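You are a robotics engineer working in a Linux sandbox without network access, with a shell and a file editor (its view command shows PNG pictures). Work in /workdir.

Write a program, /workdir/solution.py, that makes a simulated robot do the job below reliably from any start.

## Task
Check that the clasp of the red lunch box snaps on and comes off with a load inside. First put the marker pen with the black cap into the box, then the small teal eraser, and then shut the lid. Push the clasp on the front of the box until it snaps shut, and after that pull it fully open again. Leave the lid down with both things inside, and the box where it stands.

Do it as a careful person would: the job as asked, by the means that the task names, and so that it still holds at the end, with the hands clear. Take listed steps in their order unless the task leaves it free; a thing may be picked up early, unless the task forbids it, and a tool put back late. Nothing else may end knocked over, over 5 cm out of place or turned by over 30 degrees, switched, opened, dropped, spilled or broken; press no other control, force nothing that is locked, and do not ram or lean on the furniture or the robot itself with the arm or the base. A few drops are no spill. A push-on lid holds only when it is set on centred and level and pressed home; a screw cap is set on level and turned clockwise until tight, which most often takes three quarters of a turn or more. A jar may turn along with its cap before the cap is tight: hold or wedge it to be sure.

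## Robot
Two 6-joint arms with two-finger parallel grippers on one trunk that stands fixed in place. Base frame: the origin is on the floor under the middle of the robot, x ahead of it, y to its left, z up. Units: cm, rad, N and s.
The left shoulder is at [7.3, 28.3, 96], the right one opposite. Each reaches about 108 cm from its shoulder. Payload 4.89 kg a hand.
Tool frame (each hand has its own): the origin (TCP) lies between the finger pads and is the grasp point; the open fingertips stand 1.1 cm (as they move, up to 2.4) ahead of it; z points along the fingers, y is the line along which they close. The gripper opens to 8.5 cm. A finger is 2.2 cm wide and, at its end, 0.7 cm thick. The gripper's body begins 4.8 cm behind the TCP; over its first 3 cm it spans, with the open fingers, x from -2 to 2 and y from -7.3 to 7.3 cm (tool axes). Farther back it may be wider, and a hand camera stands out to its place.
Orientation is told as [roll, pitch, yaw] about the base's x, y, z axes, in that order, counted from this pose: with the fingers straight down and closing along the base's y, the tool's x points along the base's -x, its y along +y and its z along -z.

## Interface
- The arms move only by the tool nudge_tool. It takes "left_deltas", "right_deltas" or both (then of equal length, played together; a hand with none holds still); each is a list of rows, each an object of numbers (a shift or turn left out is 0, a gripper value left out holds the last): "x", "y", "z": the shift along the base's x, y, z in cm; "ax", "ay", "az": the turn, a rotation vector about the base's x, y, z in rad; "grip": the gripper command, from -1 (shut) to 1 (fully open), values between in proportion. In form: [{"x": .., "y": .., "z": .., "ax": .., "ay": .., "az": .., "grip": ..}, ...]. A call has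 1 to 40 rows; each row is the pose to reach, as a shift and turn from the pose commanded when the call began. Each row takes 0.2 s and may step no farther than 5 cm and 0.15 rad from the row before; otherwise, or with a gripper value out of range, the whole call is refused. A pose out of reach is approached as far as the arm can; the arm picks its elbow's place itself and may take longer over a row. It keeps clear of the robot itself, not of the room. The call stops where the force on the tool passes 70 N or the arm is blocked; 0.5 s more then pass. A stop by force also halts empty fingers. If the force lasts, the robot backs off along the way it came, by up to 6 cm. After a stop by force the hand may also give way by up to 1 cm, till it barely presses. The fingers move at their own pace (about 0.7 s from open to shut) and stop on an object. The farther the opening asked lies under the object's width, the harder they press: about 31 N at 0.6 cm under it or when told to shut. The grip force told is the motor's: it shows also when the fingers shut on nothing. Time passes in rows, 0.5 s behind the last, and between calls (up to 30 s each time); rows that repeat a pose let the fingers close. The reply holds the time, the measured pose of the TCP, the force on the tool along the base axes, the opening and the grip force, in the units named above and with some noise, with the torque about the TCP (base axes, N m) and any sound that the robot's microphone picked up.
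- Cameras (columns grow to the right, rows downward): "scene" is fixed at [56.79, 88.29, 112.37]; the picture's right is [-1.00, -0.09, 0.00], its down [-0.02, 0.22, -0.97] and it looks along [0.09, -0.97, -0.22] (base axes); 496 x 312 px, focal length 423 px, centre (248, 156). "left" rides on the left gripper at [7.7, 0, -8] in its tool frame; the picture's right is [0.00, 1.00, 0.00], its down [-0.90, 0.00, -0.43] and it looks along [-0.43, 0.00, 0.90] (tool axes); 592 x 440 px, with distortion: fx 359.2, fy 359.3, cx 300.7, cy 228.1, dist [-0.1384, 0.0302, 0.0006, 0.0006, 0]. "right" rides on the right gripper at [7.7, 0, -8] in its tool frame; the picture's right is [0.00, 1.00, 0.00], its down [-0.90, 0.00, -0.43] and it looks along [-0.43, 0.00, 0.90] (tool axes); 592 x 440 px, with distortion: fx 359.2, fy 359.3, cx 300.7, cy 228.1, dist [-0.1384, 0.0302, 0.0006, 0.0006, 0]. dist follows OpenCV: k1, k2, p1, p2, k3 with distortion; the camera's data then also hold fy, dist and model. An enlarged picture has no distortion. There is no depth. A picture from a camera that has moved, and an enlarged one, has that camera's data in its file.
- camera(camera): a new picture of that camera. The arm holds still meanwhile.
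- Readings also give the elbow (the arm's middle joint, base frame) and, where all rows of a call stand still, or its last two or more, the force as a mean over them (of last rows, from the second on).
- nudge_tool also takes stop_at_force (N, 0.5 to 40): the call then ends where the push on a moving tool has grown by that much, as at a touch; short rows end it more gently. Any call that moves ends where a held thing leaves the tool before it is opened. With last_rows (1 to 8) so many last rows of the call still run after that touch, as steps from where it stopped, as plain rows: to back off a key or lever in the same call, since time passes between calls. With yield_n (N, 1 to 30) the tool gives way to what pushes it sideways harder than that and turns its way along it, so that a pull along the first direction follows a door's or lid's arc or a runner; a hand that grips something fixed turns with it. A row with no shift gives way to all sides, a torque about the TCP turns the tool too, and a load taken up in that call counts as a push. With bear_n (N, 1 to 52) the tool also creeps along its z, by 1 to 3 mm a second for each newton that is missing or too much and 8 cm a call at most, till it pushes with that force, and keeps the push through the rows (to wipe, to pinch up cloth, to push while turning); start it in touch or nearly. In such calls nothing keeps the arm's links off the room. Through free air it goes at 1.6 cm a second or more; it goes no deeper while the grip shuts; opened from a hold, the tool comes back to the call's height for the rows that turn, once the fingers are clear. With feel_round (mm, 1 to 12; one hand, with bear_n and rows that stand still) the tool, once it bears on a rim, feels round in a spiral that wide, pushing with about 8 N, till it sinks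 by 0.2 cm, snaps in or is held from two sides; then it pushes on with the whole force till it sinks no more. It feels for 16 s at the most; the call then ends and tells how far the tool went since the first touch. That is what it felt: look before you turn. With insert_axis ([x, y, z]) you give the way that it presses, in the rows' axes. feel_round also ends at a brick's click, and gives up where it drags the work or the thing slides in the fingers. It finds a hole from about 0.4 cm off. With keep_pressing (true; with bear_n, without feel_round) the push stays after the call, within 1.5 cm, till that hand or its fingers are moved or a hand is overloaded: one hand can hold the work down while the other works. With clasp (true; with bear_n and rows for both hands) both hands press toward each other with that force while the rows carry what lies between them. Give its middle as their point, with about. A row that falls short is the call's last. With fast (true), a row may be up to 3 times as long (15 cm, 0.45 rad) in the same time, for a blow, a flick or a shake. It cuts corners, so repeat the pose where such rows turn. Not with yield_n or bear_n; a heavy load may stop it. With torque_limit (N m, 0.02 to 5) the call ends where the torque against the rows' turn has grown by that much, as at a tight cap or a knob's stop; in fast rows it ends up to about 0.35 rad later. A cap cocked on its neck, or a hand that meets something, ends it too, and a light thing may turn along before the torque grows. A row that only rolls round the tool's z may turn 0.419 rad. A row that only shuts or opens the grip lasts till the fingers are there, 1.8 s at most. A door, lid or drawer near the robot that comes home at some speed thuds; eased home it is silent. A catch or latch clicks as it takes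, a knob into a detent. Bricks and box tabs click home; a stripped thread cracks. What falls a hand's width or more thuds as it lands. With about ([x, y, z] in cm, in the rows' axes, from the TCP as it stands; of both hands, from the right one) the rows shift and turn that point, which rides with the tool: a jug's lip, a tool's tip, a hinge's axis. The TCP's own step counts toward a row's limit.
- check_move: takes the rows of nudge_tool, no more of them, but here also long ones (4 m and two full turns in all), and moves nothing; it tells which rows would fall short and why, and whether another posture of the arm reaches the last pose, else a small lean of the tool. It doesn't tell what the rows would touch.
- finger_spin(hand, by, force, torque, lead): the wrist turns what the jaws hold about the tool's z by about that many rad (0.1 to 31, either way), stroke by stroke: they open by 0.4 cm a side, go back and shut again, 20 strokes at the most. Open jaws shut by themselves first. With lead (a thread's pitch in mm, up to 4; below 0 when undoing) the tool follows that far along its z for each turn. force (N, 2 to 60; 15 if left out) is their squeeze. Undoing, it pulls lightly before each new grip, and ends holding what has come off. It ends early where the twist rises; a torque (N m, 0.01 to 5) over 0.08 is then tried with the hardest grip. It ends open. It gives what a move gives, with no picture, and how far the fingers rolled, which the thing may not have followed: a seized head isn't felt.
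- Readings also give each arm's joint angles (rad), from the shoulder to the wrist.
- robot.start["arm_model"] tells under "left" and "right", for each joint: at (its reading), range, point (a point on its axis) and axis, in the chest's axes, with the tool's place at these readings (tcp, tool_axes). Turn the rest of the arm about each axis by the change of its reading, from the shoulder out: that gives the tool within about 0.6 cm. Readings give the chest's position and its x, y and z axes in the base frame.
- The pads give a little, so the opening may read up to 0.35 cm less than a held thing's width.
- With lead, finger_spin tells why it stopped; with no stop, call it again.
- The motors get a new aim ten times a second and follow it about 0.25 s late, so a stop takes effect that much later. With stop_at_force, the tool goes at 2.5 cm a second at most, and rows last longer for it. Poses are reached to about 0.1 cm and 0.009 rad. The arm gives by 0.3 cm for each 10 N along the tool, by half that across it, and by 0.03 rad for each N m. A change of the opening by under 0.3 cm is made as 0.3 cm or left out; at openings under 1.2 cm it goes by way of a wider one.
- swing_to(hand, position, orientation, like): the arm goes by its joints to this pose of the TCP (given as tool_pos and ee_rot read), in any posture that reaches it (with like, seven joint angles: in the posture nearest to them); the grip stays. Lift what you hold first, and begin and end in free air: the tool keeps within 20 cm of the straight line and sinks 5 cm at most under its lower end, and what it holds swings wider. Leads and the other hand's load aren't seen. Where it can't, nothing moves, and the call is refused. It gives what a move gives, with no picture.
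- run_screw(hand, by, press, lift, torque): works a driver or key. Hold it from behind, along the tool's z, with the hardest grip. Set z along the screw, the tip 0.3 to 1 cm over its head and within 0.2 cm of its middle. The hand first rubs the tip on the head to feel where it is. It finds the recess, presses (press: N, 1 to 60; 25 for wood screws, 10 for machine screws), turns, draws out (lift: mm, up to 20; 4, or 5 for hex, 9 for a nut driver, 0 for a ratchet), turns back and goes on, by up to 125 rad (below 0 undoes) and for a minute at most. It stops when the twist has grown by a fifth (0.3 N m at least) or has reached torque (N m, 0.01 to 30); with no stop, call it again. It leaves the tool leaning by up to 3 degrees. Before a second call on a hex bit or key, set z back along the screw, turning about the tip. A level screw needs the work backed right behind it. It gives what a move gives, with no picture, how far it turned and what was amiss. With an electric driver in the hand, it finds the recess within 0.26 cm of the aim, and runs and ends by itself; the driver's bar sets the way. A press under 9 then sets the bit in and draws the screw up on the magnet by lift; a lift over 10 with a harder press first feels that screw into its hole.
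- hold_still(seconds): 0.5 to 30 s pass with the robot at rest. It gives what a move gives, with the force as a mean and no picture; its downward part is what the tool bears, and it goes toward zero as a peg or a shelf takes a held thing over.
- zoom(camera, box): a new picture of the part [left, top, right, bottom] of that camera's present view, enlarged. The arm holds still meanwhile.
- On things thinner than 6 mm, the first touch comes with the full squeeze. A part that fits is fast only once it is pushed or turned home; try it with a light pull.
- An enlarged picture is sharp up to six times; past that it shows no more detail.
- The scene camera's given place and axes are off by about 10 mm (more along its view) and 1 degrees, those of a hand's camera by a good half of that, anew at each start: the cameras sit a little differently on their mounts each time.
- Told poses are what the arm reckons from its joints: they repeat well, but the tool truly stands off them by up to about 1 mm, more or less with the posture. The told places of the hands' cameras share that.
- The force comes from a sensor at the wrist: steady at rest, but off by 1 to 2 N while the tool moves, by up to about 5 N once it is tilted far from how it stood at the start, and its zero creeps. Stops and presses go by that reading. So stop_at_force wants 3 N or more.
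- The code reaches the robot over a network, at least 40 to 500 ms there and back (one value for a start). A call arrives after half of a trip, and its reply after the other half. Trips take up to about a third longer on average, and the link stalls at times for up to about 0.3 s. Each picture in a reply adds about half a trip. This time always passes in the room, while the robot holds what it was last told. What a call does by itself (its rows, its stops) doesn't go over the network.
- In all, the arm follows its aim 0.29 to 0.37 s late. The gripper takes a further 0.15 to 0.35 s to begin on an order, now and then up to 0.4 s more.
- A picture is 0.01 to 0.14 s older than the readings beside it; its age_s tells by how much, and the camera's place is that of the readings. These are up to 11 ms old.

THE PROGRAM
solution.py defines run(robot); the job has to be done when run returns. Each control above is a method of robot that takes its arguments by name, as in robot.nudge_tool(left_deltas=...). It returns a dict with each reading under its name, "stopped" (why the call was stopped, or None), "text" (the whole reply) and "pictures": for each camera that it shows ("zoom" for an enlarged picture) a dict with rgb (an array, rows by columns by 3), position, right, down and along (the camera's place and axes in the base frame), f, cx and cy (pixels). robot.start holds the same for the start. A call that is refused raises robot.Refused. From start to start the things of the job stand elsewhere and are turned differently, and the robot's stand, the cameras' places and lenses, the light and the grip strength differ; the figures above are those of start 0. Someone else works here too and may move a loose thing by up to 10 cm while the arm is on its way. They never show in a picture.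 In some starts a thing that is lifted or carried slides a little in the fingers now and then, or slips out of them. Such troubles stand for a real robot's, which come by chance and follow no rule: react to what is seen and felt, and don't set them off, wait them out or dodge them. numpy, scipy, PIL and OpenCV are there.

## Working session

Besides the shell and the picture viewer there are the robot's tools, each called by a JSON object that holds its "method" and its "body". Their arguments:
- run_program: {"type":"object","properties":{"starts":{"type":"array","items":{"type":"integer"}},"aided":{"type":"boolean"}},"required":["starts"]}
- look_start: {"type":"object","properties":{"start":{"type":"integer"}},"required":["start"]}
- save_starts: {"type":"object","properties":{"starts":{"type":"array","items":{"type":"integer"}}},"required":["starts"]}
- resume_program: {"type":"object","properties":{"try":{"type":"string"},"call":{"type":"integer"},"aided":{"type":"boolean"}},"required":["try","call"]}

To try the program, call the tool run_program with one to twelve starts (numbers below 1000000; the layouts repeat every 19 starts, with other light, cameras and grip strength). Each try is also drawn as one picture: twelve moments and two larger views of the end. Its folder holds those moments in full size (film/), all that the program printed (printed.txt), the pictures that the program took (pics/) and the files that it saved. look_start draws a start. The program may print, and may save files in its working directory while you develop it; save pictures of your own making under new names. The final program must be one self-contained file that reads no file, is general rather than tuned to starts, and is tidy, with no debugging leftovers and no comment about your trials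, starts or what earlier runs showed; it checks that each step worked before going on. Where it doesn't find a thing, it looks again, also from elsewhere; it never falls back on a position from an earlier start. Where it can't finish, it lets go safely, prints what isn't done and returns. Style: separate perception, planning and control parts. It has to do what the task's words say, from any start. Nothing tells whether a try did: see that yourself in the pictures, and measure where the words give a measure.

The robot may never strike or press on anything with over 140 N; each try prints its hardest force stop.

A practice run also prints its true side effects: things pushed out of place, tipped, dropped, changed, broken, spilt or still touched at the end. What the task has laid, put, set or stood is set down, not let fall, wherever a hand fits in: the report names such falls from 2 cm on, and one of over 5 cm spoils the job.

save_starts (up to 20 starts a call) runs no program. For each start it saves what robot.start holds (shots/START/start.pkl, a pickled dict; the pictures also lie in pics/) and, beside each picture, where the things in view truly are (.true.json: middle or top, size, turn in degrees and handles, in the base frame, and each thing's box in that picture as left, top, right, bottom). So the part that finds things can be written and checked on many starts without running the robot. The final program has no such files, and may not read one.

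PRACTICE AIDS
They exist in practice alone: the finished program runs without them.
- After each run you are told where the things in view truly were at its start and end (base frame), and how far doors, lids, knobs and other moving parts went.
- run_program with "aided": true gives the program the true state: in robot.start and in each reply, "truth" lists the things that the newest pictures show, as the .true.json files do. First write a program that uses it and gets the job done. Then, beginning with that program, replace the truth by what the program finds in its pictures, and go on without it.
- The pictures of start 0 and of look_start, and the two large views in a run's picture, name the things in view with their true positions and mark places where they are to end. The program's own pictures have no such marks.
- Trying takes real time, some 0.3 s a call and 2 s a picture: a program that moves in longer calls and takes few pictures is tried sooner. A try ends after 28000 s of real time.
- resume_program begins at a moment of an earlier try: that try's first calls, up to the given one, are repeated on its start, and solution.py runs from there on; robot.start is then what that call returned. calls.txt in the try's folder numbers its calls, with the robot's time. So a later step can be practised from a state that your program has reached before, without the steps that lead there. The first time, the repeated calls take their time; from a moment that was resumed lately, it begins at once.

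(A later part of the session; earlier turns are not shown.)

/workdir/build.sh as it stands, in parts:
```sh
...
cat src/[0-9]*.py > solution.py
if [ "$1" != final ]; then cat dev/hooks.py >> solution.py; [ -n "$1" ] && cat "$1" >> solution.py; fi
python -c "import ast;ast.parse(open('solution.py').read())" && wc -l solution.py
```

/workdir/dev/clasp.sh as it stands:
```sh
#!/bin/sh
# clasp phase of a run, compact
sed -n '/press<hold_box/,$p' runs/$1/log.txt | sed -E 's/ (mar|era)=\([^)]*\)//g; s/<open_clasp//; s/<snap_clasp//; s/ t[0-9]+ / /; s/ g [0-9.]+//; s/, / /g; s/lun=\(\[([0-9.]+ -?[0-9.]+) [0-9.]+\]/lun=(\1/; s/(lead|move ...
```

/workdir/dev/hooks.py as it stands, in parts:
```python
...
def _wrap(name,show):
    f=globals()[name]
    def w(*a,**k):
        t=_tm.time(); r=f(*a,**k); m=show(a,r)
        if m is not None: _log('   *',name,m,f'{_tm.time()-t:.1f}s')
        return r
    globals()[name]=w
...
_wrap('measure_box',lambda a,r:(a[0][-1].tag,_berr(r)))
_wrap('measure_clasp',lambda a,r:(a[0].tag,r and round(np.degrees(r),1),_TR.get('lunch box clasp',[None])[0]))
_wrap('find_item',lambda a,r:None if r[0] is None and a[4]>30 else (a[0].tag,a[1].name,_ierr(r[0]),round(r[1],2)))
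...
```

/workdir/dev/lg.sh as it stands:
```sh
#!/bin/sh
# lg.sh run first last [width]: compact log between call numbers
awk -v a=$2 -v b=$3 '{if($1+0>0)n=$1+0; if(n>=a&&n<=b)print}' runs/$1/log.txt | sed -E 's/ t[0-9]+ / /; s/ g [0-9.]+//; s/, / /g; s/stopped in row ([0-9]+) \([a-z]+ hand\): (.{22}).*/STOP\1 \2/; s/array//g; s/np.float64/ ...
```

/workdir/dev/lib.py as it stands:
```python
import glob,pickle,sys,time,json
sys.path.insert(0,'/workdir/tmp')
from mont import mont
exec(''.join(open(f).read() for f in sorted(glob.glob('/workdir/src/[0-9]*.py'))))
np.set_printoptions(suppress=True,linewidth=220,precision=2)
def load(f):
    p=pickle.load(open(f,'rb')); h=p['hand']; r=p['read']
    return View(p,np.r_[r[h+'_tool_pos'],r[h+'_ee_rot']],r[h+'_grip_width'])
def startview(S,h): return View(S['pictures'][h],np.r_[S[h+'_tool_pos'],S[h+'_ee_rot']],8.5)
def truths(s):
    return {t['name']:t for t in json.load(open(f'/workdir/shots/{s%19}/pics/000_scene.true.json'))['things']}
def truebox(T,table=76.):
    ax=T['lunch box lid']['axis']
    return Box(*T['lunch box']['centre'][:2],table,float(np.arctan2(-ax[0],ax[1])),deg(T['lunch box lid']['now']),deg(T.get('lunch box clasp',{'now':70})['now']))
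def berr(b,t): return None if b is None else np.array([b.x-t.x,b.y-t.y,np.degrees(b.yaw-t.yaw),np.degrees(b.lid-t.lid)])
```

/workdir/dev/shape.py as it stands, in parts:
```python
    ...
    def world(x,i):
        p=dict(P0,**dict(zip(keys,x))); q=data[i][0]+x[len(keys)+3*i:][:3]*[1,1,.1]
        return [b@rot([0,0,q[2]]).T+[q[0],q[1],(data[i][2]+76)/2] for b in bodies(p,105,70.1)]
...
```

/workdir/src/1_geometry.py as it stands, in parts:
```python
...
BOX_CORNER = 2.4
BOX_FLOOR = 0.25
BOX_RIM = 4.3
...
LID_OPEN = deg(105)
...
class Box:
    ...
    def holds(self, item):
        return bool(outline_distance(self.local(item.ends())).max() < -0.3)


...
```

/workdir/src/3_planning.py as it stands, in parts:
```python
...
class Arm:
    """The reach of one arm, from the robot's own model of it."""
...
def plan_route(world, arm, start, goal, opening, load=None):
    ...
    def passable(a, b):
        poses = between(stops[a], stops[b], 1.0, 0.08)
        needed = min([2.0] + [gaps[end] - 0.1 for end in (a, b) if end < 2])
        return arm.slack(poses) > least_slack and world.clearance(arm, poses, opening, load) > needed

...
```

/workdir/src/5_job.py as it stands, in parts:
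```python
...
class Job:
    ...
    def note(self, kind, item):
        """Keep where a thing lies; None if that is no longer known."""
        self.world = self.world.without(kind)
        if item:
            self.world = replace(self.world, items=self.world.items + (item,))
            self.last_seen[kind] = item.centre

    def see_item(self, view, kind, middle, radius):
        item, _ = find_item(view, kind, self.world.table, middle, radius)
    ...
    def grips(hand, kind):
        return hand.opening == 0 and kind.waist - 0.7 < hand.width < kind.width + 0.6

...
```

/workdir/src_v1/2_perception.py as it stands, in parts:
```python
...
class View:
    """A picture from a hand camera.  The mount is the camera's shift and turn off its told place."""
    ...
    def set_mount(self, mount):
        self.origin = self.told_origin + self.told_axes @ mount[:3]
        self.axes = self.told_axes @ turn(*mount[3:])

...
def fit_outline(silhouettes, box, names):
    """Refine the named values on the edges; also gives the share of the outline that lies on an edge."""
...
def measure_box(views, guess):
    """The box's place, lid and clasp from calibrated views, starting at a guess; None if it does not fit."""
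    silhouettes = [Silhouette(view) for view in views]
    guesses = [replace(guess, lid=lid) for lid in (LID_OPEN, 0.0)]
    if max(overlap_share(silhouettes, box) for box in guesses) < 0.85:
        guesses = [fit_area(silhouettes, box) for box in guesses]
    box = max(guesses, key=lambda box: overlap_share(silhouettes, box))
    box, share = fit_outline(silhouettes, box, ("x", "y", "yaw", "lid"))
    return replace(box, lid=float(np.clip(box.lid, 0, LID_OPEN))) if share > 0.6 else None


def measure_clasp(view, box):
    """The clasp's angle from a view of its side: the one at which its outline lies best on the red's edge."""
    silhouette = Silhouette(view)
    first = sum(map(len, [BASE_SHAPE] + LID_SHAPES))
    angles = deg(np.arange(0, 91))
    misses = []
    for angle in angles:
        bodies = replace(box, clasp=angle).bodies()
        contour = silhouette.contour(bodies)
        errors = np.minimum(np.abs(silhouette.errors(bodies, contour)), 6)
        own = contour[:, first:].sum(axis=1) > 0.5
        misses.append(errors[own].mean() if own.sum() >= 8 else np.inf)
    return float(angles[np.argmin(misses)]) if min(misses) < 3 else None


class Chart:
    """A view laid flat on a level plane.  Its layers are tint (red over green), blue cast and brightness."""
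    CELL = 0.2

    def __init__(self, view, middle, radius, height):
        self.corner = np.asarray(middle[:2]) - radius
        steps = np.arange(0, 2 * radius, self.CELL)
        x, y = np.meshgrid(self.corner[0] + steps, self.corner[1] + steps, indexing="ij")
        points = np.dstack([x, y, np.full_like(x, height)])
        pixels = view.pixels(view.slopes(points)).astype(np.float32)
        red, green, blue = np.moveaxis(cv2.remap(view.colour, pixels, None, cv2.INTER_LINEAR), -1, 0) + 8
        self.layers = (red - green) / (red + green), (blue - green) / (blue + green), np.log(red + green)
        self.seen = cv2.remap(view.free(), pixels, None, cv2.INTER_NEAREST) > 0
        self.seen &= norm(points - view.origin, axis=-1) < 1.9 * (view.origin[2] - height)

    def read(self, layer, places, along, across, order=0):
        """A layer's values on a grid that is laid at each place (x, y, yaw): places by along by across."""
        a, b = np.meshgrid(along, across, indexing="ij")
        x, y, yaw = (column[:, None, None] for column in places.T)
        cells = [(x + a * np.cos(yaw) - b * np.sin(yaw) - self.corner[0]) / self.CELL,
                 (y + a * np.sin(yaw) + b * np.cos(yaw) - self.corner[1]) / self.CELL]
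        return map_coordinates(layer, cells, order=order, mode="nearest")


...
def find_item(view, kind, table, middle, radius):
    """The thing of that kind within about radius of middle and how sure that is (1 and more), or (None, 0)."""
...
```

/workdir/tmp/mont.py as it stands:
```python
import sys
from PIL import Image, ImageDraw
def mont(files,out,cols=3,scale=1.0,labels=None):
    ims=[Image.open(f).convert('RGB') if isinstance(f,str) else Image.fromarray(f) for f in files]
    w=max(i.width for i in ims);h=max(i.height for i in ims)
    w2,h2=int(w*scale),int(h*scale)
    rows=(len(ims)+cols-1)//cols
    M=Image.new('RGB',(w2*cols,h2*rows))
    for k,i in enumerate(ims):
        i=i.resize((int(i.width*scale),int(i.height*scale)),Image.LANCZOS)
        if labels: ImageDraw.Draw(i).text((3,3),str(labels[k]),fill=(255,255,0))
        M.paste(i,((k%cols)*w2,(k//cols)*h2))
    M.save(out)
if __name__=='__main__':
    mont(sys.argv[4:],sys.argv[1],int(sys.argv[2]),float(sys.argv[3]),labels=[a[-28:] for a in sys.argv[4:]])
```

```bash
cd /workdir && python - <<'EOF'
def sub(p,a,b):
    s=open(p).read(); assert a in s,(p,a); open(p,'w').write(s.replace(a,b))
sub('src/1_geometry.py','BOX_FLOOR = 0.25','BOX_FLOOR = 0.4')
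sub('src/3_planning.py','needed = min([2.0] +','needed = min([2.0 if load is None else 1.3] +')
sub('src/2_perception.py','''    box, share = fit_outline(silhouettes, box, ("x", "y", "yaw", "lid"))
    return replace(box, lid=float(np.clip(box.lid, 0, LID_OPEN))) if share > 0.6 else None
''','''    box, share = fit_outline(silhouettes, box, ("x", "y", "yaw") if box.lid else ("x", "y", "yaw", "lid"))
    return replace(box, lid=max(box.lid, 0.0)) if share > 0.6 else None
''')
s=open('src/2_perception.py').read()
i=s.index('def measure_clasp'); j=s.index('class Chart')
open('src/2_perception.py','w').write(s[:i]+s[j:])
sub('dev/hooks.py',"_wrap('measure_clasp',","0 and _wrap('measure_clasp',")
sub('src/5_job.py','kind.waist - 0.7 < hand.width','kind.height - 0.6 < hand.width')
sub('src/5_job.py','''        if item:
            self.note(kind, item)
        return item

    def locate''','''        if item and self.world.box.holds(item):
            item, _ = find_item(view, kind, self.world.table + BOX_FLOOR, item.centre, 3)
        if item:
            self.note(kind, item)
        return item

    def locate''')
EOF
./build.sh
```

```text
1489 solution.py
```

{"method": "run_program", "body": {"starts": [8,9,10,11,12,13,14,15,16,17,18,22], "aided": true}}

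```text
start 8: the program ran to its end; ended at 249 s after 113 calls; force stops 0; side effects: none; picture: runs/015_start8/film.png
truly, at the start (base frame, cm): marker pen middle [76.6, -16.6, 76.9], turned 167.0 degrees; lunch box middle [73.1, 30.7, 78.1], turned -84.0 degrees; eraser middle [89.7, 4.2, 76.6], turned 73.0 degrees; lunch box lid middle [84.2, 31.9, 87.0], turned to 105.0 degrees (shut 0.0, open 105.0); lunch box clasp middle [64.5, 29.7, 78.8], turned to 70.1 degrees (shut 0.0, open 80.0)
truly, at the end (base frame, cm): marker pen middle [75.2, 31.2, 77.2], turned 97.0 degrees; lunch box middle [73.3, 30.7, 78.1], turned -84.0 degrees; eraser middle [71.1, 30.7, 77.0], turned 97.0 degrees; lunch box lid middle [73.0, 30.6, 82.7], turned to -0.0 degrees (shut 0.0, open 105.0); lunch box clasp middle [64.7, 29.7, 78.5], turned to 80.0 degrees (shut 0.0, open 80.0)
truly, parts that move: lunch box lid turns from 0 (shut) to 105 (open) degrees: 105 at the start, -0 to 105 on the way, -0 at the end; lunch box clasp turns from 0 (shut) to 80 (open) degrees: 70.1 at the start, -0 to 80 on the way, 80 at the end; near front hook tab turns from 90 (shut) to 0 (open) degrees: 20 at the start, 20 to 36 on the way, 36 at the end; near lid corner tab turns from 90 (shut) to 0 (open) degrees: 41.9 at the start, 41.9 to 41.9 on the way, 41.9 at the end; near lid side flap turns from 90 (shut) to 0 (open) degrees: 31.9 at the start, 31.9 to 31.9 on the way, 31.9 at the end; near back hook tab turns from 90 (shut) to 0 (open) degrees: 62 at the start, 62 to 62 on the way, 62 at the end; near end wall turns from 90 (shut) to 0 (open) degrees: 38 at the start, 32 to 38 on the way, 32 at the end; near lid corner tab turns from 90 (shut) to 0 (open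) degrees: 41.9 at the start, 41.9 to 41.9 on the way, 41.9 at the end
Done: both things are in the box, the lid is down, and the clasp snapped shut and is open again.

start 9: the program ran to its end; ended at 278 s after 116 calls; force stops 0; side effects: none; picture: runs/015_start9/film.png
truly, at the start (base frame, cm): marker pen middle [73.0, -13.0, 76.9], turned -69.0 degrees; lunch box middle [66.4, 29.6, 78.1], turned -81.0 degrees; eraser middle [82.6, 4.7, 76.6], turned 98.0 degrees; lunch box lid middle [77.5, 31.3, 87.0], turned to 105.0 degrees (shut 0.0, open 105.0); lunch box clasp middle [57.8, 28.2, 78.8], turned to 70.1 degrees (shut 0.0, open 80.0)
truly, at the end (base frame, cm): marker pen middle [68.5, 30.1, 77.3], turned -82.0 degrees; lunch box middle [66.8, 29.6, 78.1], turned -81.0 degrees; eraser middle [64.4, 29.2, 77.0], turned 98.0 degrees; lunch box lid middle [66.5, 29.5, 82.7], turned to -0.0 degrees (shut 0.0, open 105.0); lunch box clasp middle [58.2, 28.2, 78.5], turned to 80.0 degrees (shut 0.0, open 80.0)
truly, parts that move: lunch box lid turns from 0 (shut) to 105 (open) degrees: 105 at the start, -0 to 105 on the way, -0 at the end; lunch box clasp turns from 0 (shut) to 80 (open) degrees: 70.1 at the start, -0 to 80 on the way, 80 at the end; near front hook tab turns from 90 (shut) to 0 (open) degrees: 20 at the start, 20 to 20 on the way, 20 at the end; near lid side flap turns from 90 (shut) to 0 (open) degrees: 31.9 at the start, 31.9 to 31.9 on the way, 31.9 at the end; near back hook tab turns from 90 (shut) to 0 (open) degrees: 62 at the start, 62 to 62 on the way, 62 at the end; near end wall turns from 90 (shut) to 0 (open) degrees: 38 at the start, 38 to 38 on the way, 38 at the end; near lid corner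 tab turns from 90 (shut) to 0 (open) degrees: 41.9 at the start, 0 to 41.9 on the way, 0 at the end; front wall turns from 90 (shut) to 0 (open) degrees: 52 at the start, -0.1 to 52 on the way, -0.1 at the end
Done: both things are in the box, the lid is down, and the clasp snapped shut and is open again.

start 10: the program ran to its end; ended at 114 s after 57 calls; force stops 0; side effects: none; picture: runs/015_start10/film.png
truly, at the start (base frame, cm): marker pen middle [80.0, -11.9, 76.9], turned 89.0 degrees; lunch box middle [74.0, 28.4, 78.1], turned -82.0 degrees; eraser middle [64.7, -12.9, 76.6], turned -65.0 degrees; lunch box lid middle [85.1, 29.9, 87.0], turned to 105.0 degrees (shut 0.0, open 105.0); lunch box clasp middle [65.4, 27.2, 78.8], turned to 70.1 degrees (shut 0.0, open 80.0)
truly, at the end (base frame, cm): marker pen middle [76.1, 28.6, 77.3], turned 98.0 degrees; lunch box middle [74.0, 28.4, 78.2], turned -82.0 degrees; eraser middle [64.7, -12.9, 76.6], turned -65.0 degrees; lunch box lid middle [85.1, 29.9, 87.0], turned to 105.0 degrees (shut 0.0, open 105.0); lunch box clasp middle [65.4, 27.2, 78.8], turned to 70.1 degrees (shut 0.0, open 80.0)
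truly, parts that move: lunch box lid turns from 0 (shut) to 105 (open) degrees: 105 at the start, 105 to 105 on the way, 105 at the end; lunch box clasp turns from 0 (shut) to 80 (open) degrees: 70.1 at the start, 70.1 to 70.1 on the way, 70.1 at the end; near lid corner tab turns from 90 (shut) to 0 (open) degrees: 41.9 at the start, 41.9 to 41.9 on the way, 41.9 at the end; near front hook tab turns from 90 (shut) to 0 (open) degrees: 20 at the start, 20 to 36 on the way, 36 at the end; near end wall turns from 90 (shut) to 0 (open) degrees: 38 at the start, 38 to 38 on the way, 38 at the end; near back hook tab turns from 90 (shut) to 0 (open) degrees: 62 at the start, 62 to 62 on the way, 62 at the end; near lid side flap turns from 90 (shut) to 0 (open) degrees: 31.9 at the start, 31.9 to 31.9 on the way, 31.9 at the end; front wall turns from 90 (shut) to 0 (open) degrees: 52 at the start, 52 to 52 on the way, 52 at the end
Stopped: the eraser could not be put in. Not done: put the eraser in; shut the lid; snap the clasp shut; pull the clasp fully open.

start 11: the program ran to its end; ended at 232 s after 103 calls; force stops 0; side effects: none; picture: runs/015_start11/film.png
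truly, at the start (base frame, cm): marker pen middle [76.6, -16.5, 76.9], turned 84.0 degrees; lunch box middle [70.0, 20.0, 78.1], turned -90.0 degrees; eraser middle [61.8, -12.3, 76.6], turned 70.0 degrees; lunch box lid middle [81.2, 20.0, 87.0], turned to 105.0 degrees (shut 0.0, open 105.0); lunch box clasp middle [61.3, 20.0, 78.8], turned to 70.1 degrees (shut 0.0, open 80.0)
truly, at the end (base frame, cm): marker pen middle [72.4, 19.2, 77.3], turned 90.0 degrees; lunch box middle [70.2, 19.9, 78.1], turned -90.0 degrees; eraser middle [67.9, 19.5, 77.0], turned 89.0 degrees; lunch box lid middle [69.9, 19.9, 82.7], turned to -0.0 degrees (shut 0.0, open 105.0); lunch box clasp middle [61.5, 19.9, 78.5], turned to 80.0 degrees (shut 0.0, open 80.0)
truly, parts that move: lunch box lid turns from 0 (shut) to 105 (open) degrees: 105 at the start, -0 to 105 on the way, -0 at the end; lunch box clasp turns from 0 (shut) to 80 (open) degrees: 70.1 at the start, -0 to 80 on the way, 80 at the end; near front hook tab turns from 90 (shut) to 0 (open) degrees: 20 at the start, 20 to 36 on the way, 36 at the end; near lid corner tab turns from 90 (shut) to 0 (open) degrees: 41.9 at the start, 0 to 41.9 on the way, 41.9 at the end; near lid side flap turns from 90 (shut) to 0 (open) degrees: 31.9 at the start, 31.9 to 31.9 on the way, 31.9 at the end; near back hook tab turns from 90 (shut) to 0 (open) degrees: 62 at the start, 62 to 62 on the way, 62 at the end; near end wall turns from 90 (shut) to 0 (open) degrees: 38 at the start, 38 to 38 on the way, 38 at the end; front wall turns from 90 (shut) to 0 (open) degrees: 52 at the start, -0.1 to 52 on the way, 13 at the end
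Done: both things are in the box, the lid is down, and the clasp snapped shut and is open again.

start 12: the program ran to its end; ended at 325 s after 127 calls; force stops 0; side effects: none; picture: runs/015_start12/film.png
truly, at the start (base frame, cm): marker pen middle [79.4, -11.1, 76.9], turned -40.0 degrees; lunch box middle [77.8, 22.2, 78.1], turned -91.0 degrees; eraser middle [87.5, -0.2, 76.6], turned 137.0 degrees; lunch box lid middle [89.0, 22.1, 87.0], turned to 105.0 degrees (shut 0.0, open 105.0); lunch box clasp middle [69.1, 22.3, 78.8], turned to 70.1 degrees (shut 0.0, open 80.0)
truly, at the end (base frame, cm): marker pen middle [80.1, 22.3, 77.3], turned -91.0 degrees; lunch box middle [78.2, 22.1, 78.1], turned -91.0 degrees; eraser middle [75.8, 22.2, 77.0], turned 90.0 degrees; lunch box lid middle [77.9, 22.1, 82.7], turned to -0.0 degrees (shut 0.0, open 105.0); lunch box clasp middle [69.5, 22.3, 78.5], turned to 80.0 degrees (shut 0.0, open 80.0)
truly, parts that move: lunch box lid turns from 0 (shut) to 105 (open) degrees: 105 at the start, -0 to 105 on the way, -0 at the end; lunch box clasp turns from 0 (shut) to 80 (open) degrees: 70.1 at the start, -0 to 80 on the way, 80 at the end; near lid corner tab turns from 90 (shut) to 0 (open) degrees: 41.9 at the start, 41.9 to 41.9 on the way, 41.9 at the end; near lid side flap turns from 90 (shut) to 0 (open) degrees: 31.9 at the start, 31.9 to 31.9 on the way, 31.9 at the end; near end wall turns from 90 (shut) to 0 (open) degrees: 38 at the start, 38 to 38 on the way, 38 at the end; near back hook tab turns from 90 (shut) to 0 (open) degrees: 62 at the start, 62 to 62 on the way, 62 at the end; front wall turns from 90 (shut) to 0 (open) degrees: 52 at the start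, 13 to 52 on the way, 13 at the end; tuck flap turns from 90 (shut) to 0 (open) degrees: 34 at the start, 0 to 34 on the way, 0 at the end
Done: both things are in the box, the lid is down, and the clasp snapped shut and is open again.

start 13: the program ran to its end; ended at 245 s after 105 calls; force stops 0; side effects: none; picture: runs/015_start13/film.png
truly, at the start (base frame, cm): marker pen middle [83.0, -20.0, 76.9], turned -90.0 degrees; lunch box middle [76.0, 14.5, 78.1], turned -90.0 degrees; eraser middle [78.0, -24.7, 76.6], turned 89.0 degrees; lunch box lid middle [87.2, 14.6, 87.0], turned to 105.0 degrees (shut 0.0, open 105.0); lunch box clasp middle [67.3, 14.4, 78.8], turned to 70.1 degrees (shut 0.0, open 80.0)
truly, at the end (base frame, cm): marker pen middle [78.2, 14.7, 77.3], turned -90.0 degrees; lunch box middle [76.2, 14.4, 78.1], turned -90.0 degrees; eraser middle [73.8, 14.2, 77.0], turned 91.0 degrees; lunch box lid middle [75.9, 14.4, 82.7], turned to -0.0 degrees (shut 0.0, open 105.0); lunch box clasp middle [67.5, 14.4, 78.5], turned to 80.0 degrees (shut 0.0, open 80.0)
truly, parts that move: lunch box lid turns from 0 (shut) to 105 (open) degrees: 105 at the start, -0 to 105 on the way, -0 at the end; lunch box clasp turns from 0 (shut) to 80 (open) degrees: 70.1 at the start, -0 to 80 on the way, 80 at the end; near lid corner tab turns from 90 (shut) to 0 (open) degrees: 41.9 at the start, 41.9 to 41.9 on the way, 41.9 at the end; near lid side flap turns from 90 (shut) to 0 (open) degrees: 31.9 at the start, 31.9 to 31.9 on the way, 31.9 at the end; near front hook tab turns from 90 (shut) to 0 (open) degrees: 20 at the start, 20 to 36 on the way, 36 at the end; near end wall turns from 90 (shut) to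 0 (open) degrees: 38 at the start, 38 to 38 on the way, 38 at the end; near back hook tab turns from 90 (shut) to 0 (open) degrees: 62 at the start, 62 to 62 on the way, 62 at the end; front wall turns from 90 (shut) to 0 (open) degrees: 52 at the start, 13 to 52 on the way, 13 at the end
Done: both things are in the box, the lid is down, and the clasp snapped shut and is open again.

start 14: the program ran to its end; ended at 257 s after 108 calls; force stops 0; side effects: none; picture: runs/015_start14/film.png
truly, at the start (base frame, cm): marker pen middle [78.0, -15.0, 76.9], turned -90.0 degrees; lunch box middle [71.7, 20.4, 78.1], turned -101.0 degrees; eraser middle [72.6, -22.1, 76.6], turned -57.0 degrees; lunch box lid middle [82.7, 18.2, 87.0], turned to 105.0 degrees (shut 0.0, open 105.0); lunch box clasp middle [63.2, 22.1, 78.8], turned to 70.1 degrees (shut 0.0, open 80.0)
truly, at the end (base frame, cm): marker pen middle [73.8, 20.0, 77.3], turned -101.0 degrees; lunch box middle [72.0, 20.3, 78.1], turned -101.0 degrees; eraser middle [69.3, 18.4, 77.0], turned -102.0 degrees; lunch box lid middle [71.8, 20.4, 82.7], turned to -0.0 degrees (shut 0.0, open 105.0); lunch box clasp middle [63.5, 22.0, 78.5], turned to 80.0 degrees (shut 0.0, open 80.0)
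truly, parts that move: lunch box lid turns from 0 (shut) to 105 (open) degrees: 105 at the start, -0 to 105 on the way, -0 at the end; lunch box clasp turns from 0 (shut) to 80 (open) degrees: 70.1 at the start, -0 to 80 on the way, 80 at the end; near front hook tab turns from 90 (shut) to 0 (open) degrees: 20 at the start, 20 to 36 on the way, 36 at the end; near lid corner tab turns from 90 (shut) to 0 (open) degrees: 41.9 at the start, 41.9 to 41.9 on the way, 41.9 at the end; near back hook tab turns from 90 (shut) to 0 (open) degrees: 62 at the start, 62 to 62 on the way, 62 at the end; near end wall turns from 90 (shut) to 0 (open) degrees: 38 at the start, 38 to 38 on the way, 38 at the end; near lid side flap turns from 90 (shut) to 0 (open) degrees: 31.9 at the start, 31.9 to 31.9 on the way, 31.9 at the end; front wall turns from 90 (shut) to 0 (open) degrees: 52 at the start, 13 to 52 on the way, 13 at the end
Done: both things are in the box, the lid is down, and the clasp snapped shut and is open again.

start 15: the program ran to its end; ended at 239 s after 105 calls; force stops 0; side effects: none; picture: runs/015_start15/film.png
truly, at the start (base frame, cm): marker pen middle [74.9, -8.0, 76.9], turned -178.0 degrees; lunch box middle [69.6, 17.7, 78.2], turned -88.0 degrees; eraser middle [87.0, -4.0, 76.6], turned 67.0 degrees; lunch box lid middle [80.8, 18.1, 87.0], turned to 105.0 degrees (shut 0.0, open 105.0); lunch box clasp middle [60.9, 17.4, 78.8], turned to 70.1 degrees (shut 0.0, open 80.0)
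truly, at the end (base frame, cm): marker pen middle [71.4, 18.1, 77.3], turned -89.0 degrees; lunch box middle [69.7, 17.7, 78.2], turned -88.0 degrees; eraser middle [67.4, 17.7, 77.0], turned 92.0 degrees; lunch box lid middle [69.4, 17.7, 82.7], turned to -0.0 degrees (shut 0.0, open 105.0); lunch box clasp middle [61.0, 17.4, 78.5], turned to 80.0 degrees (shut 0.0, open 80.0)
truly, parts that move: lunch box lid turns from 0 (shut) to 105 (open) degrees: 105 at the start, -0 to 105 on the way, -0 at the end; lunch box clasp turns from 0 (shut) to 80 (open) degrees: 70.1 at the start, -0 to 80 on the way, 80 at the end; near back hook tab turns from 90 (shut) to 0 (open) degrees: 62 at the start, 62 to 62 on the way, 62 at the end; near lid side flap turns from 90 (shut) to 0 (open) degrees: 31.9 at the start, 31.9 to 31.9 on the way, 31.9 at the end; near end wall turns from 90 (shut) to 0 (open) degrees: 38 at the start, 38 to 38 on the way, 38 at the end; near lid corner tab turns from 90 (shut) to 0 (open) degrees: 41.9 at the start, 41.9 to 41.9 on the way, 41.9 at the end; near front hook tab turns from 90 (shut) to 0 (open) degrees: 20 at the start, 20 to 20 on the way, 20 at the end; front wall turns from 90 (shut) to 0 (open) degrees: 52 at the start, 13 to 52 on the way, 13 at the end
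Done: both things are in the box, the lid is down, and the clasp snapped shut and is open again.

start 16: the program ran to its end; ended at 220 s after 98 calls; force stops 0; side effects: none; picture: runs/015_start16/film.png
truly, at the start (base frame, cm): marker pen middle [83.9, -14.1, 76.9], turned 88.0 degrees; lunch box middle [74.8, 25.1, 78.1], turned -101.0 degrees; eraser middle [70.4, -14.3, 76.6], turned -167.0 degrees; lunch box lid middle [85.8, 22.9, 87.0], turned to 105.0 degrees (shut 0.0, open 105.0); lunch box clasp middle [66.3, 26.8, 78.8], turned to 70.1 degrees (shut 0.0, open 80.0)
truly, at the end (base frame, cm): marker pen middle [77.0, 24.0, 77.3], turned 79.0 degrees; lunch box middle [75.1, 25.0, 78.1], turned -101.0 degrees; eraser middle [72.7, 25.7, 77.0], turned -101.0 degrees; lunch box lid middle [74.8, 25.1, 82.7], turned to -0.0 degrees (shut 0.0, open 105.0); lunch box clasp middle [67.5, 26.5, 80.3], turned to 0.0 degrees (shut 0.0, open 80.0); near front hook tab middle [96.5, 47.8, 79.0], turned to 36.0 degrees (shut 90.0, open 0.0); tuck flap middle [95.2, 48.4, 76.1], turned to 0.0 degrees (shut 90.0, open 0.0); far lid corner tab middle [90.6, 55.9, 76.2], turned to -0.0 degrees (shut 90.0, open 0.0); near lid corner tab middle [101.1, 24.8, 78.9], turned to 41.9 degrees (shut 90.0, open 0.0); near front hook tab middle [91.6, 56.5, 77.3], turned to -0.0 degrees (shut 90.0, open 0.0); far lid corner tab middle [90.1, 57.4, 76.1], turned to 0.0 degrees (shut 90.0, open 0.0); near front hook tab middle [94.6, 53.8, 77.9], turned to 18.0 degrees (shut 90.0, open 0.0); tuck flap middle [97.1, 47.8, 76.2], turned to 0.0 degrees (shut 90.0, open 0.0); near lid corner tab middle [100.0, 39.1, 76.1], turned to 0.0 degrees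 (shut 90.0, open 0.0); far lid corner tab middle [91.9, 56.5, 76.3], turned to 0.0 degrees (shut 90.0, open 0.0); front wall middle [98.3, 48.1, 77.2], turned to -0.1 degrees (shut 90.0, open 0.0)
truly, parts that move: lunch box lid turns from 0 (shut) to 105 (open) degrees: 105 at the start, -0 to 105 on the way, -0 at the end; lunch box clasp turns from 0 (shut) to 80 (open) degrees: 70.1 at the start, -0 to 70.4 on the way, 0 at the end; near front hook tab turns from 90 (shut) to 0 (open) degrees: 20 at the start, 20 to 36 on the way, 36 at the end; near lid corner tab turns from 90 (shut) to 0 (open) degrees: 41.9 at the start, 0 to 41.9 on the way, 41.9 at the end; near end wall turns from 90 (shut) to 0 (open) degrees: 38 at the start, 38 to 38 on the way, 38 at the end; near lid side flap turns from 90 (shut) to 0 (open) degrees: 31.9 at the start, 31.9 to 31.9 on the way, 31.9 at the end; near back hook tab turns from 90 (shut) to 0 (open) degrees: 62 at the start, 62 to 62 on the way, 62 at the end; near lid corner tab turns from 90 (shut) to 0 (open) degrees: 41.9 at the start, 41.9 to 41.9 on the way, 41.9 at the end
Stopped: the clasp did not come off. Not done: pull the clasp fully open.

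start 17: the program ran to its end; ended at 267 s after 116 calls; force stops 0; side effects: none; picture: runs/015_start17/film.png
truly, at the start (base frame, cm): marker pen middle [73.6, -21.1, 76.9], turned -150.0 degrees; lunch box middle [64.6, 12.0, 78.1], turned -77.0 degrees; eraser middle [61.7, -28.0, 76.6], turned -132.0 degrees; lunch box lid middle [75.5, 14.5, 87.0], turned to 105.0 degrees (shut 0.0, open 105.0); lunch box clasp middle [56.1, 10.1, 78.8], turned to 70.1 degrees (shut 0.0, open 80.0)
truly, at the end (base frame, cm): marker pen middle [66.7, 12.6, 77.3], turned -77.0 degrees; lunch box middle [64.7, 11.9, 78.1], turned -77.0 degrees; eraser middle [62.4, 11.7, 77.0], turned -78.0 degrees; lunch box lid middle [64.5, 11.9, 82.7], turned to -0.0 degrees (shut 0.0, open 105.0); lunch box clasp middle [56.3, 10.1, 78.5], turned to 80.0 degrees (shut 0.0, open 80.0)
truly, parts that move: lunch box lid turns from 0 (shut) to 105 (open) degrees: 105 at the start, -0 to 105 on the way, -0 at the end; lunch box clasp turns from 0 (shut) to 80 (open) degrees: 70.1 at the start, 0 to 80 on the way, 80 at the end; near front hook tab turns from 90 (shut) to 0 (open) degrees: 20 at the start, 20 to 36 on the way, 36 at the end; near end wall turns from 90 (shut) to 0 (open) degrees: 38 at the start, 38 to 38 on the way, 38 at the end; near lid corner tab turns from 90 (shut) to 0 (open) degrees: 41.9 at the start, 41.9 to 41.9 on the way, 41.9 at the end; near lid side flap turns from 90 (shut) to 0 (open) degrees: 31.9 at the start, 31.9 to 31.9 on the way, 31.9 at the end; near back hook tab turns from 90 (shut) to 0 (open) degrees: 62 at the start, 62 to 62 on the way, 62 at the end; near lid corner tab turns from 90 (shut) to 0 (open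) degrees: 41.9 at the start, 41.9 to 41.9 on the way, 41.9 at the end
Done: both things are in the box, the lid is down, and the clasp snapped shut and is open again.

start 18: the program ran to its end; ended at 94 s after 35 calls; force stops 0; side effects: none; picture: runs/015_start18/film.png
truly, at the start (base frame, cm): marker pen middle [76.6, -16.7, 76.9], turned 176.0 degrees; lunch box middle [66.9, 23.8, 78.1], turned -94.0 degrees; eraser middle [82.2, 11.6, 76.6], turned 61.0 degrees; lunch box lid middle [78.1, 23.1, 87.0], turned to 105.0 degrees (shut 0.0, open 105.0); lunch box clasp middle [58.2, 24.4, 78.8], turned to 70.1 degrees (shut 0.0, open 80.0)
truly, at the end (base frame, cm): marker pen middle [68.9, 23.3, 77.3], turned -93.0 degrees; lunch box middle [66.9, 23.8, 78.2], turned -94.0 degrees; eraser middle [82.2, 11.6, 76.6], turned 61.0 degrees; lunch box lid middle [78.1, 23.1, 87.0], turned to 105.0 degrees (shut 0.0, open 105.0); lunch box clasp middle [58.2, 24.4, 78.8], turned to 70.1 degrees (shut 0.0, open 80.0)
truly, parts that move: lunch box lid turns from 0 (shut) to 105 (open) degrees: 105 at the start, 105 to 105 on the way, 105 at the end; lunch box clasp turns from 0 (shut) to 80 (open) degrees: 70.1 at the start, 70.1 to 70.1 on the way, 70.1 at the end; near front hook tab turns from 90 (shut) to 0 (open) degrees: 20 at the start, 20 to 20 on the way, 20 at the end; near lid corner tab turns from 90 (shut) to 0 (open) degrees: 41.9 at the start, 41.9 to 41.9 on the way, 41.9 at the end; near lid side flap turns from 90 (shut) to 0 (open) degrees: 31.9 at the start, 31.9 to 31.9 on the way, 31.9 at the end; near back hook tab turns from 90 (shut) to 0 (open) degrees: 62 at the start, 62 to 62 on the way, 62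 at the end; near end wall turns from 90 (shut) to 0 (open) degrees: 38 at the start, 38 to 38 on the way, 38 at the end; near lid corner tab turns from 90 (shut) to 0 (open) degrees: 41.9 at the start, 41.9 to 41.9 on the way, 41.9 at the end
Stopped: no hand can get at the eraser. Not done: put the eraser in; shut the lid; snap the clasp shut; pull the clasp fully open.

start 22: the program ran to its end; ended at 252 s after 110 calls; force stops 0; side effects: none; picture: runs/015_start22/film.png
truly, at the start (base frame, cm): marker pen middle [85.1, -20.0, 76.9], turned 124.0 degrees; lunch box middle [80.1, 7.7, 78.2], turned -94.0 degrees; eraser middle [65.7, -30.3, 76.6], turned -78.0 degrees; lunch box lid middle [91.3, 6.9, 87.0], turned to 105.0 degrees (shut 0.0, open 105.0); lunch box clasp middle [71.4, 8.3, 78.8], turned to 70.1 degrees (shut 0.0, open 80.0)
truly, at the end (base frame, cm): marker pen middle [82.3, 6.9, 77.3], turned -95.0 degrees; lunch box middle [80.5, 7.6, 78.2], turned -94.0 degrees; eraser middle [78.1, 8.1, 77.0], turned -96.0 degrees; lunch box lid middle [80.2, 7.6, 82.7], turned to -0.0 degrees (shut 0.0, open 105.0); lunch box clasp middle [71.8, 8.3, 78.5], turned to 80.0 degrees (shut 0.0, open 80.0)
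truly, parts that move: lunch box lid turns from 0 (shut) to 105 (open) degrees: 105 at the start, -0 to 105 on the way, -0 at the end; lunch box clasp turns from 0 (shut) to 80 (open) degrees: 70.1 at the start, -0 to 80 on the way, 80 at the end; near lid corner tab turns from 90 (shut) to 0 (open) degrees: 41.9 at the start, 41.9 to 41.9 on the way, 41.9 at the end; near lid side flap turns from 90 (shut) to 0 (open) degrees: 31.9 at the start, 31.9 to 31.9 on the way, 31.9 at the end; near front hook tab turns from 90 (shut) to 0 (open) degrees: 20 at the start, 20 to 36 on the way, 20 at the end; near end wall turns from 90 (shut) to 0 (open) degrees: 38 at the start, 38 to 38 on the way, 38 at the end; near back hook tab turns from 90 (shut) to 0 (open) degrees: 62 at the start, 62 to 62 on the way, 62 at the end; front wall turns from 90 (shut) to 0 (open) degrees: 52 at the start, 13 to 52 on the way, 13 at the end
Done: both things are in the box, the lid is down, and the clasp snapped shut and is open again.
```

```bash
cd /workdir; echo ---10; dev/lg.sh 015_start10 32 42 170; echo ---16; dev/clasp.sh 015_start16 150 | tail -n +12 | head -22; echo ---18; dev/lg.sh 015_start18 19 35 170
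```

```text
---10
32 move<let_go<lay_down l 7 [75.85 29.14 85.07] F [-0.7 0.1 0.1] w 2.95 
33 move<travel<lay_down l 7 [75.46 31.45 89.83] F [-0.8 0.1 0.3] w 4.43 
34 camera left 
 * find_item ('v034l' 'marker pen' ('err' ([-0.2 0.19 -0.39]) -0.5) 1.85) 0.5s
 * find_item ('v034l' 'marker pen' ('err' ([-0.2 0.07 0.01]) -0.5) 1.78) 0.1s
 * plan_transfer (('left' ([ 0. 0. -64.]) ([ 0. 0. -82.]) ([-2.3 0. 1. ]) (0.2)),) 0.1s
35 move<travel<pick_up l 17 [68.53 2.46 89.02] F [0.6 0.1 0.6] w 4.43 
36 move<travel<pick_up l 10 [64.85 -12.92 88.61] F [0.1 0.3 0.2] w 4.43 
37 camera left 
 * find_item ('v037l' 'eraser' ('err' ([-1.68 1.43 0.01]) -143.9) 1.98) 0.0s
 * plan_transfer (('left' ([ 0. 0. -29.]) ([ 0. 0. -82.]) ([-2.3 0. 1. ]) (0.3)),) 0.0s
38 move<travel<pick_up l 7 [63.02 -11.49 88.6] F [0.8 -0.2 0.1] w 4.43 
39 camera left 
 * find_item ('v039l' 'eraser' ('err' ([ 0.13 -0.12 0.01]) 0.0) 1.98) 0.0s
 * plan_transfer (('left' ([ 0. 0. -65.]) ([ 0. 0. -82.]) ([-2.3 0. 1. ]) (0.2)),) 0.0s
40 move<travel<pick_up l 7 [64.82 -13.01 88.61] F [-0.1 0.0 0.2] w 4.43 
41 camera left 
 * find_item ('v041l' 'eraser' ('err' ([-1.68 1.44 0.01]) -145.0) 1.98) 0.0s
 * plan_transfer (('left' ([ 0. 0. -30.]) ([ 0. 0. -82.]) ([-2.3 0. 1. ]) (0.3)),) 0.0s
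42 move<travel<pick_up l 7 [62.96 -11.45 88.66] F [0.8 0.2 0.1] w 4.43 
---16
78 lead r 3 [64.94 27.07 82.19] F [-6.9 2.8 3.5] w 0.0 oF [-8.0 1.0 45.9] [74.82 25.05]  lun=(75.0 25.1 -101.0 0) clasp=-0.0 heard: click
79 move r 6 [63.31 27.41 82.35] F [1.4 -0.1 3.3] w 0.0 oF [-7.7 0.9 46.4] [74.84 25.04] 
80 feel_clasp<pull_off r 6 [64.38 27.16 81.71] F [1.1 0.2 3.4] w 0.0 oF [-7.0 0.9 46.1] [74.86 25.04]  lun=(75.0 25.0 -101.0 0)
81 press<feel_clasp r 3 [64.57 27.17 81.71] F [0.6 -0.3 3.7] w 0.0 oF [-7.0 0.9 46.0] [74.87 25.04] 
82 press<feel_clasp r 3 [64.78 27.13 81.68] F [0.1 0.1 3.3] w 0.0 oF [-6.7 0.9 46.0] [74.86 25.05] 
83 press<feel_clasp r 3 [64.98 27.04 81.7] F [0.0 0.8 3.2] w 0.0 oF [-6.2 0.8 45.9] [74.87 25.05] 
84 press<feel_clasp r 3 [65.1 27.06 81.71] F [-2.1 0.1 3.6] w 0.0 oF [-5.8 0.6 45.7] [74.88 25.04] 
85 press<feel_clasp r 3 [65.13 27.06 81.72] F [-6.3 0.2 3.3] w 0.0 oF [-4.9 0.6 45.2] [74.9 25.04]  lun=(75.1 25.0 -101.0 0)
86 feel_clasp<pull_off r 5 [63.5 27.37 81.76] F [0.7 0.0 3.6] w 0.0 oF [-5.0 0.7 45.5] [74.94 25.04] 
87 pull_off r 1 [63.51 27.36 81.71] F [0.5 0.1 3.2] w 4.21 oF [-4.8 0.6 45.6] [74.95 25.04] 
88 pull_off r 9 [65.11 27.0 83.15] F [0.6 0.5 3.0] w 4.21 oF [-4.4 0.4 45.4] [74.96 25.04] 
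89 pull_off r 1 [65.09 27.03 83.15] F [-2.2 -0.1 3.6] w 3.0 oF [-4.0 0.5 45.2] [74.97 25.04] 
90 pull_off r 3 [65.08 27.03 83.15] F [3.5 0.3 3.6] w 3.0 oF [-4.0 0.5 45.3] [74.98 25.04]  clasp=0.1
91 pull_off r 3 [65.07 27.03 83.14] F [9.0 0.9 5.1] w 3.0 oF [-4.4 0.4 45.6] [74.97 25.03]  clasp=0.2
92 pull_off r 3 [65.06 27.05 83.12] F [11.6 0.4 4.1] w 3.0 oF [-5.1 0.3 46.2] [74.96 25.03] 
93 pull_off r 3 [65.02 27.06 83.12] F [14.7 -0.1 6.0] w 3.0 oF [-5.5 0.5 46.1] [74.95 25.03]  clasp=0.4
94 pull_off r 3 [64.79 27.1 83.1] F [15.4 -0.1 4.5] w 3.0 oF [-6.0 0.3 46.4] [74.93 25.03] 
95 pull_off r 3 [64.6 27.12 83.04] F [14.7 0.0 6.2] w 2.96 oF [-6.1 0.5 46.1] [74.91 25.03] 
96 pull_off r 3 [63.93 27.38 82.66] F [1.0 0.4 3.9] w 0.0  lun=(75.1 25.0 -101.0 0) clasp=0.0 stopped in row 3 (right hand): the held thing left the t
97 clear_hands l 20 [63.08 31.62 99.28] F [0.0 -0.2 1.0] w 8.5  lun=(75.1 25.0 -101.0 0) stops so far: 1 stopped in row 11 (left hand): the arm was bl
98 clear_hands r 25 [43.96 -42.02 114.05] F [0.0 0.2 -0.2] w 8.5  stops so far: 1
---18
19 move<travel<rest l 12 [44.01 42.0 113.99] F [1.3 -0.4 -0.2] w 8.51 
20 move<travel<pick_up r 15 [74.73 -16.88 88.48] F [-0.7 -0.7 -0.3] w 4.42 
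21 camera right 
 * find_item ('v021r' 'marker pen' ('err' ([ 0.38 -0.13 -0.08]) 0.0) 1.86) 0.1s
22 move<pick_up<put_in r 2 [75.12 -16.71 85.58] F [-0.6 -0.7 0.1] w 4.42 
23 feel<pick_up<put_in r 30 [76.64 -16.78 78.4] F [-0.4 -0.3 -0.1] w 4.45 STOP27 the force on the tool 
24 move<pick_up<put_in r 4 [76.57 -16.85 78.8] F [-0.3 -0.2 -1.0] w 4.45 
25 set_opening<pick_up<put_in r 1 [76.57 -16.85 78.8] F [-0.5 -0.2 -0.8] w 1.66 
26 move<pick_up<put_in r 4 [76.57 -16.85 81.8] F [-0.9 -0.6 -1.2] w 1.66 mar=([76.6 -16.7 79.9] 176.0 0)
27 move<lay_down<put_in r 28 [68.94 23.27 85.1] F [-0.8 -2.0 -0.7] w 1.66 mar=([68.8 23.3 83.2] -93.0 0)
28 camera right 
 * measure_box ('v028r' None) 0.2s
29 feel<lay_down<put_in r 24 [69.01 23.35 79.18] F [-1.5 -1.7 0.9] w 1.66 mar=([68.9 23.3 77.3] -93.0 0) lun=([66.9 23.8 78.2] -94.0 0) STOP21 the force on the tool 
30 set_opening<let_go<lay_down r 1 [69.01 23.35 79.18] F [-1.5 -1.4 0.3] w 2.85 
31 move<let_go<lay_down r 7 [68.96 23.28 85.18] F [-1.4 -1.6 -0.2] w 2.85 
32 move<travel<lay_down r 7 [68.91 21.06 89.95] F [-1.3 -1.2 -0.4] w 4.45 
33 camera right 
 * find_item ('v033r' 'marker pen' ('err' ([ 0.19 0.81 -0.37]) -0.2) 1.88) 0.2s
 * find_item ('v033r' 'marker pen' ('err' ([0.16 0.51 0.03]) -0.7) 1.9) 0.0s
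 * plan_transfer (None,) 0.9s
34 move<clear_hands l 2 [44.01 41.98 114.0] F [0.8 0.8 0.4] w 8.51 
35 move<clear_hands r 22 [43.95 -41.94 113.97] F [-0.1 0.3 -0.7] w 8.48 
```

```bash
cd /workdir && cat > dev/events.py <<'EOF'
"""events.py run-glob: slips, moved things, clasp forces"""
import sys,glob,re,numpy as np
for d in sorted(sum((glob.glob('/workdir/runs/'+g) for g in sys.argv[1:]),[]),key=lambda d:(d.split('_')[0],int(d.split('start')[-1]))):
    pos={}; ev=[]; push=pull=0; w=9
    for l in open(d+'/log.txt'):
        m=re.match(r'(\d+) t\d+ (\S+) ([lr]) (\d+) \[([^]]*)\] F \[([^]]*)\] w (\S+)',l)
        n=l.split()[0] if l.strip() else ''
        held=bool(m) and 0.5<float(m[7])<2.7 and ' g ' in l
        for k,c,y,t in re.findall(r'(mar|era|lun)=\(\[([^]]*)\], (\S+), (\d+)\)',l):
            c=np.array(eval(c)); 
            if k in pos and m and not held and np.linalg.norm(c-pos[k])>1.0: ev.append(f"{n}:{m[2].split('<')[0]}<{m[2].split('<')[1][:7]} {k} {'SLIP' if 'left the tool' in l else 'moved'} {np.round(c-pos[k],1).tolist()} tilt{t} tcpz{eval(m[5])[2]:.0f}")
            pos[k]=c
        if m:
            F=eval(m[6])
            if 'snap_clasp' in m[2] and 'hold_box' not in m[2]: push=max(push,-F[0])
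            if 'pull_off' in m[2]: pull=max(pull,F[0])
        if 'Traceback' in l or 'NO ROUTE' in l or 'the hardest' in l and not any('hardest' in e for e in ev): ev.append(n+' '+('hardest' if 'hardest' in l else l[:30].strip()))
    print(d.split('/')[-1],f'push {push:.0f} pull {pull:.0f}','; '.join(ev))
EOF
python dev/events.py '010*' '012*' '015*'
```

```text
010_start2 push 19 pull 19 36:feel<pick_up era moved [4.2, -8.4, 0.0] tilt0 tcpz78
010_start4 push 17 pull 18 
012_start0 push 11 pull 14 23:feel<pick_up mar moved [5.4, -2.2, 0.0] tilt144 tcpz78
012_start1 push 8 pull 12 
012_start3 push 14 pull 17 27:move<lay_dow mar SLIP [-5.5, 11.1, -3.0] tilt0 tcpz87; 35:feel<pick_up mar moved [-3.6, -5.4, -0.1] tilt179 tcpz80; 62:move<lay_dow era SLIP [2.5, 7.9, -3.0] tilt0 tcpz83; 88:lead<shut_li mar moved [5.7, -0.4, -0.1] tilt162 tcpz85; 88:lead<shut_li lun moved [2.9, -0.2, 0.0] tilt0 tcpz85; 88:lead<shut_li era moved [3.8, -0.3, 0.0] tilt0 tcpz85
012_start5 push 9 pull 26 100 hardest
012_start6 push 17 pull 19 
012_start7 push 12 pull 30 56:lead<shut_li mar moved [5.6, -0.5, -0.1] tilt162 tcpz85; 56:lead<shut_li lun moved [2.3, -0.3, 0.0] tilt0 tcpz85; 56:lead<shut_li era moved [3.0, -0.3, 0.0] tilt0 tcpz85
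015_start8 push 4 pull 9 22:feel<pick_up mar moved [1.4, 2.4, -0.1] tilt146 tcpz80
015_start9 push 15 pull 17 
015_start10 push 0 pull 0 
015_start11 push 7 pull 10 
015_start12 push 17 pull 17 27:move<lay_dow mar SLIP [-3.7, 8.1, -3.0] tilt0 tcpz85
015_start13 push 7 pull 10 
015_start14 push 11 pull 17 
015_start15 push 9 pull 11 
015_start16 push 10 pull 15 
015_start17 push 6 pull 5 24:feel<pick_up mar moved [5.9, -6.9, 0.0] tilt144 tcpz78
015_start18 push 0 pull 0 
015_start22 push 13 pull 17 
```

```bash
cd /workdir && cat >> dev/lib.py <<'EOF'
def runview(run,tag):
    p=pickle.load(open(f'/workdir/runs/{run}/{tag}.pkl','rb')); v=View(p['picture'],p['pose'],p['opening']); v.set_mount(p['mount']); v.truth=p['truth']; v.who=p['who']; v.side=p['side']; return v
def runarms(run):
    st=pickle.load(open(f'/workdir/runs/{run}/start.pkl','rb')); return [Arm(st,s) for s in('left','right')]
EOF
python - <<'EOF'
exec(open('dev/lib.py').read())
a=runview('015_start10','v037l').rgb; b=runview('015_start18','v028r').rgb; c=runview('015_start18','v016l').rgb
im=np.hstack([a,b,c]); cv2.imwrite('tmp/a.png',cv2.resize(im[...,::-1],None,fx=0.85,fy=0.85))
EOF
sed -n 1,22p runs/015_start18/log.txt | grep '\*' | cut -c1-150; grep measure_box runs/015_start18/log.txt;  grep -E "eraser" runs/015_start18/log.txt | cut -c1-120
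```

```text
   * find_table (75.9,) 0.7s
   * spot_box (('err', array([-0.5 , -0.11, -0.56,  0.  ])),) 0.3s
   * calibrate ((array([-0.06,  0.9 ,  0.29, -0.01,  0.  , -0.01]), 75.88877320065684),) 2.9s
   * measure_box ('v011r', ('err', array([ 0.06,  0.03, -0.21,  0.  ]))) 1.2s
   * measure_box ('v028r', None) 0.2s
   * find_item ('v014l', 'eraser', ('err', array([ 0.24,  0.18, -0.08]), -0.4), 1.98) 0.0s
   * find_item ('v000r', 'eraser', ('err', array([ 0.42,  0.28, -0.08]), -3.2), 1.92) 0.0s
   * find_item ('v007r', 'eraser', ('err', array([ 0.24,  0.57, -0.08]), -1.0), 1.93) 0.0s
   * find_item ('v009r', 'eraser', ('err', array([ 0.5 ,  0.65, -0.08]), -1.0), 1.94) 0.0s
```

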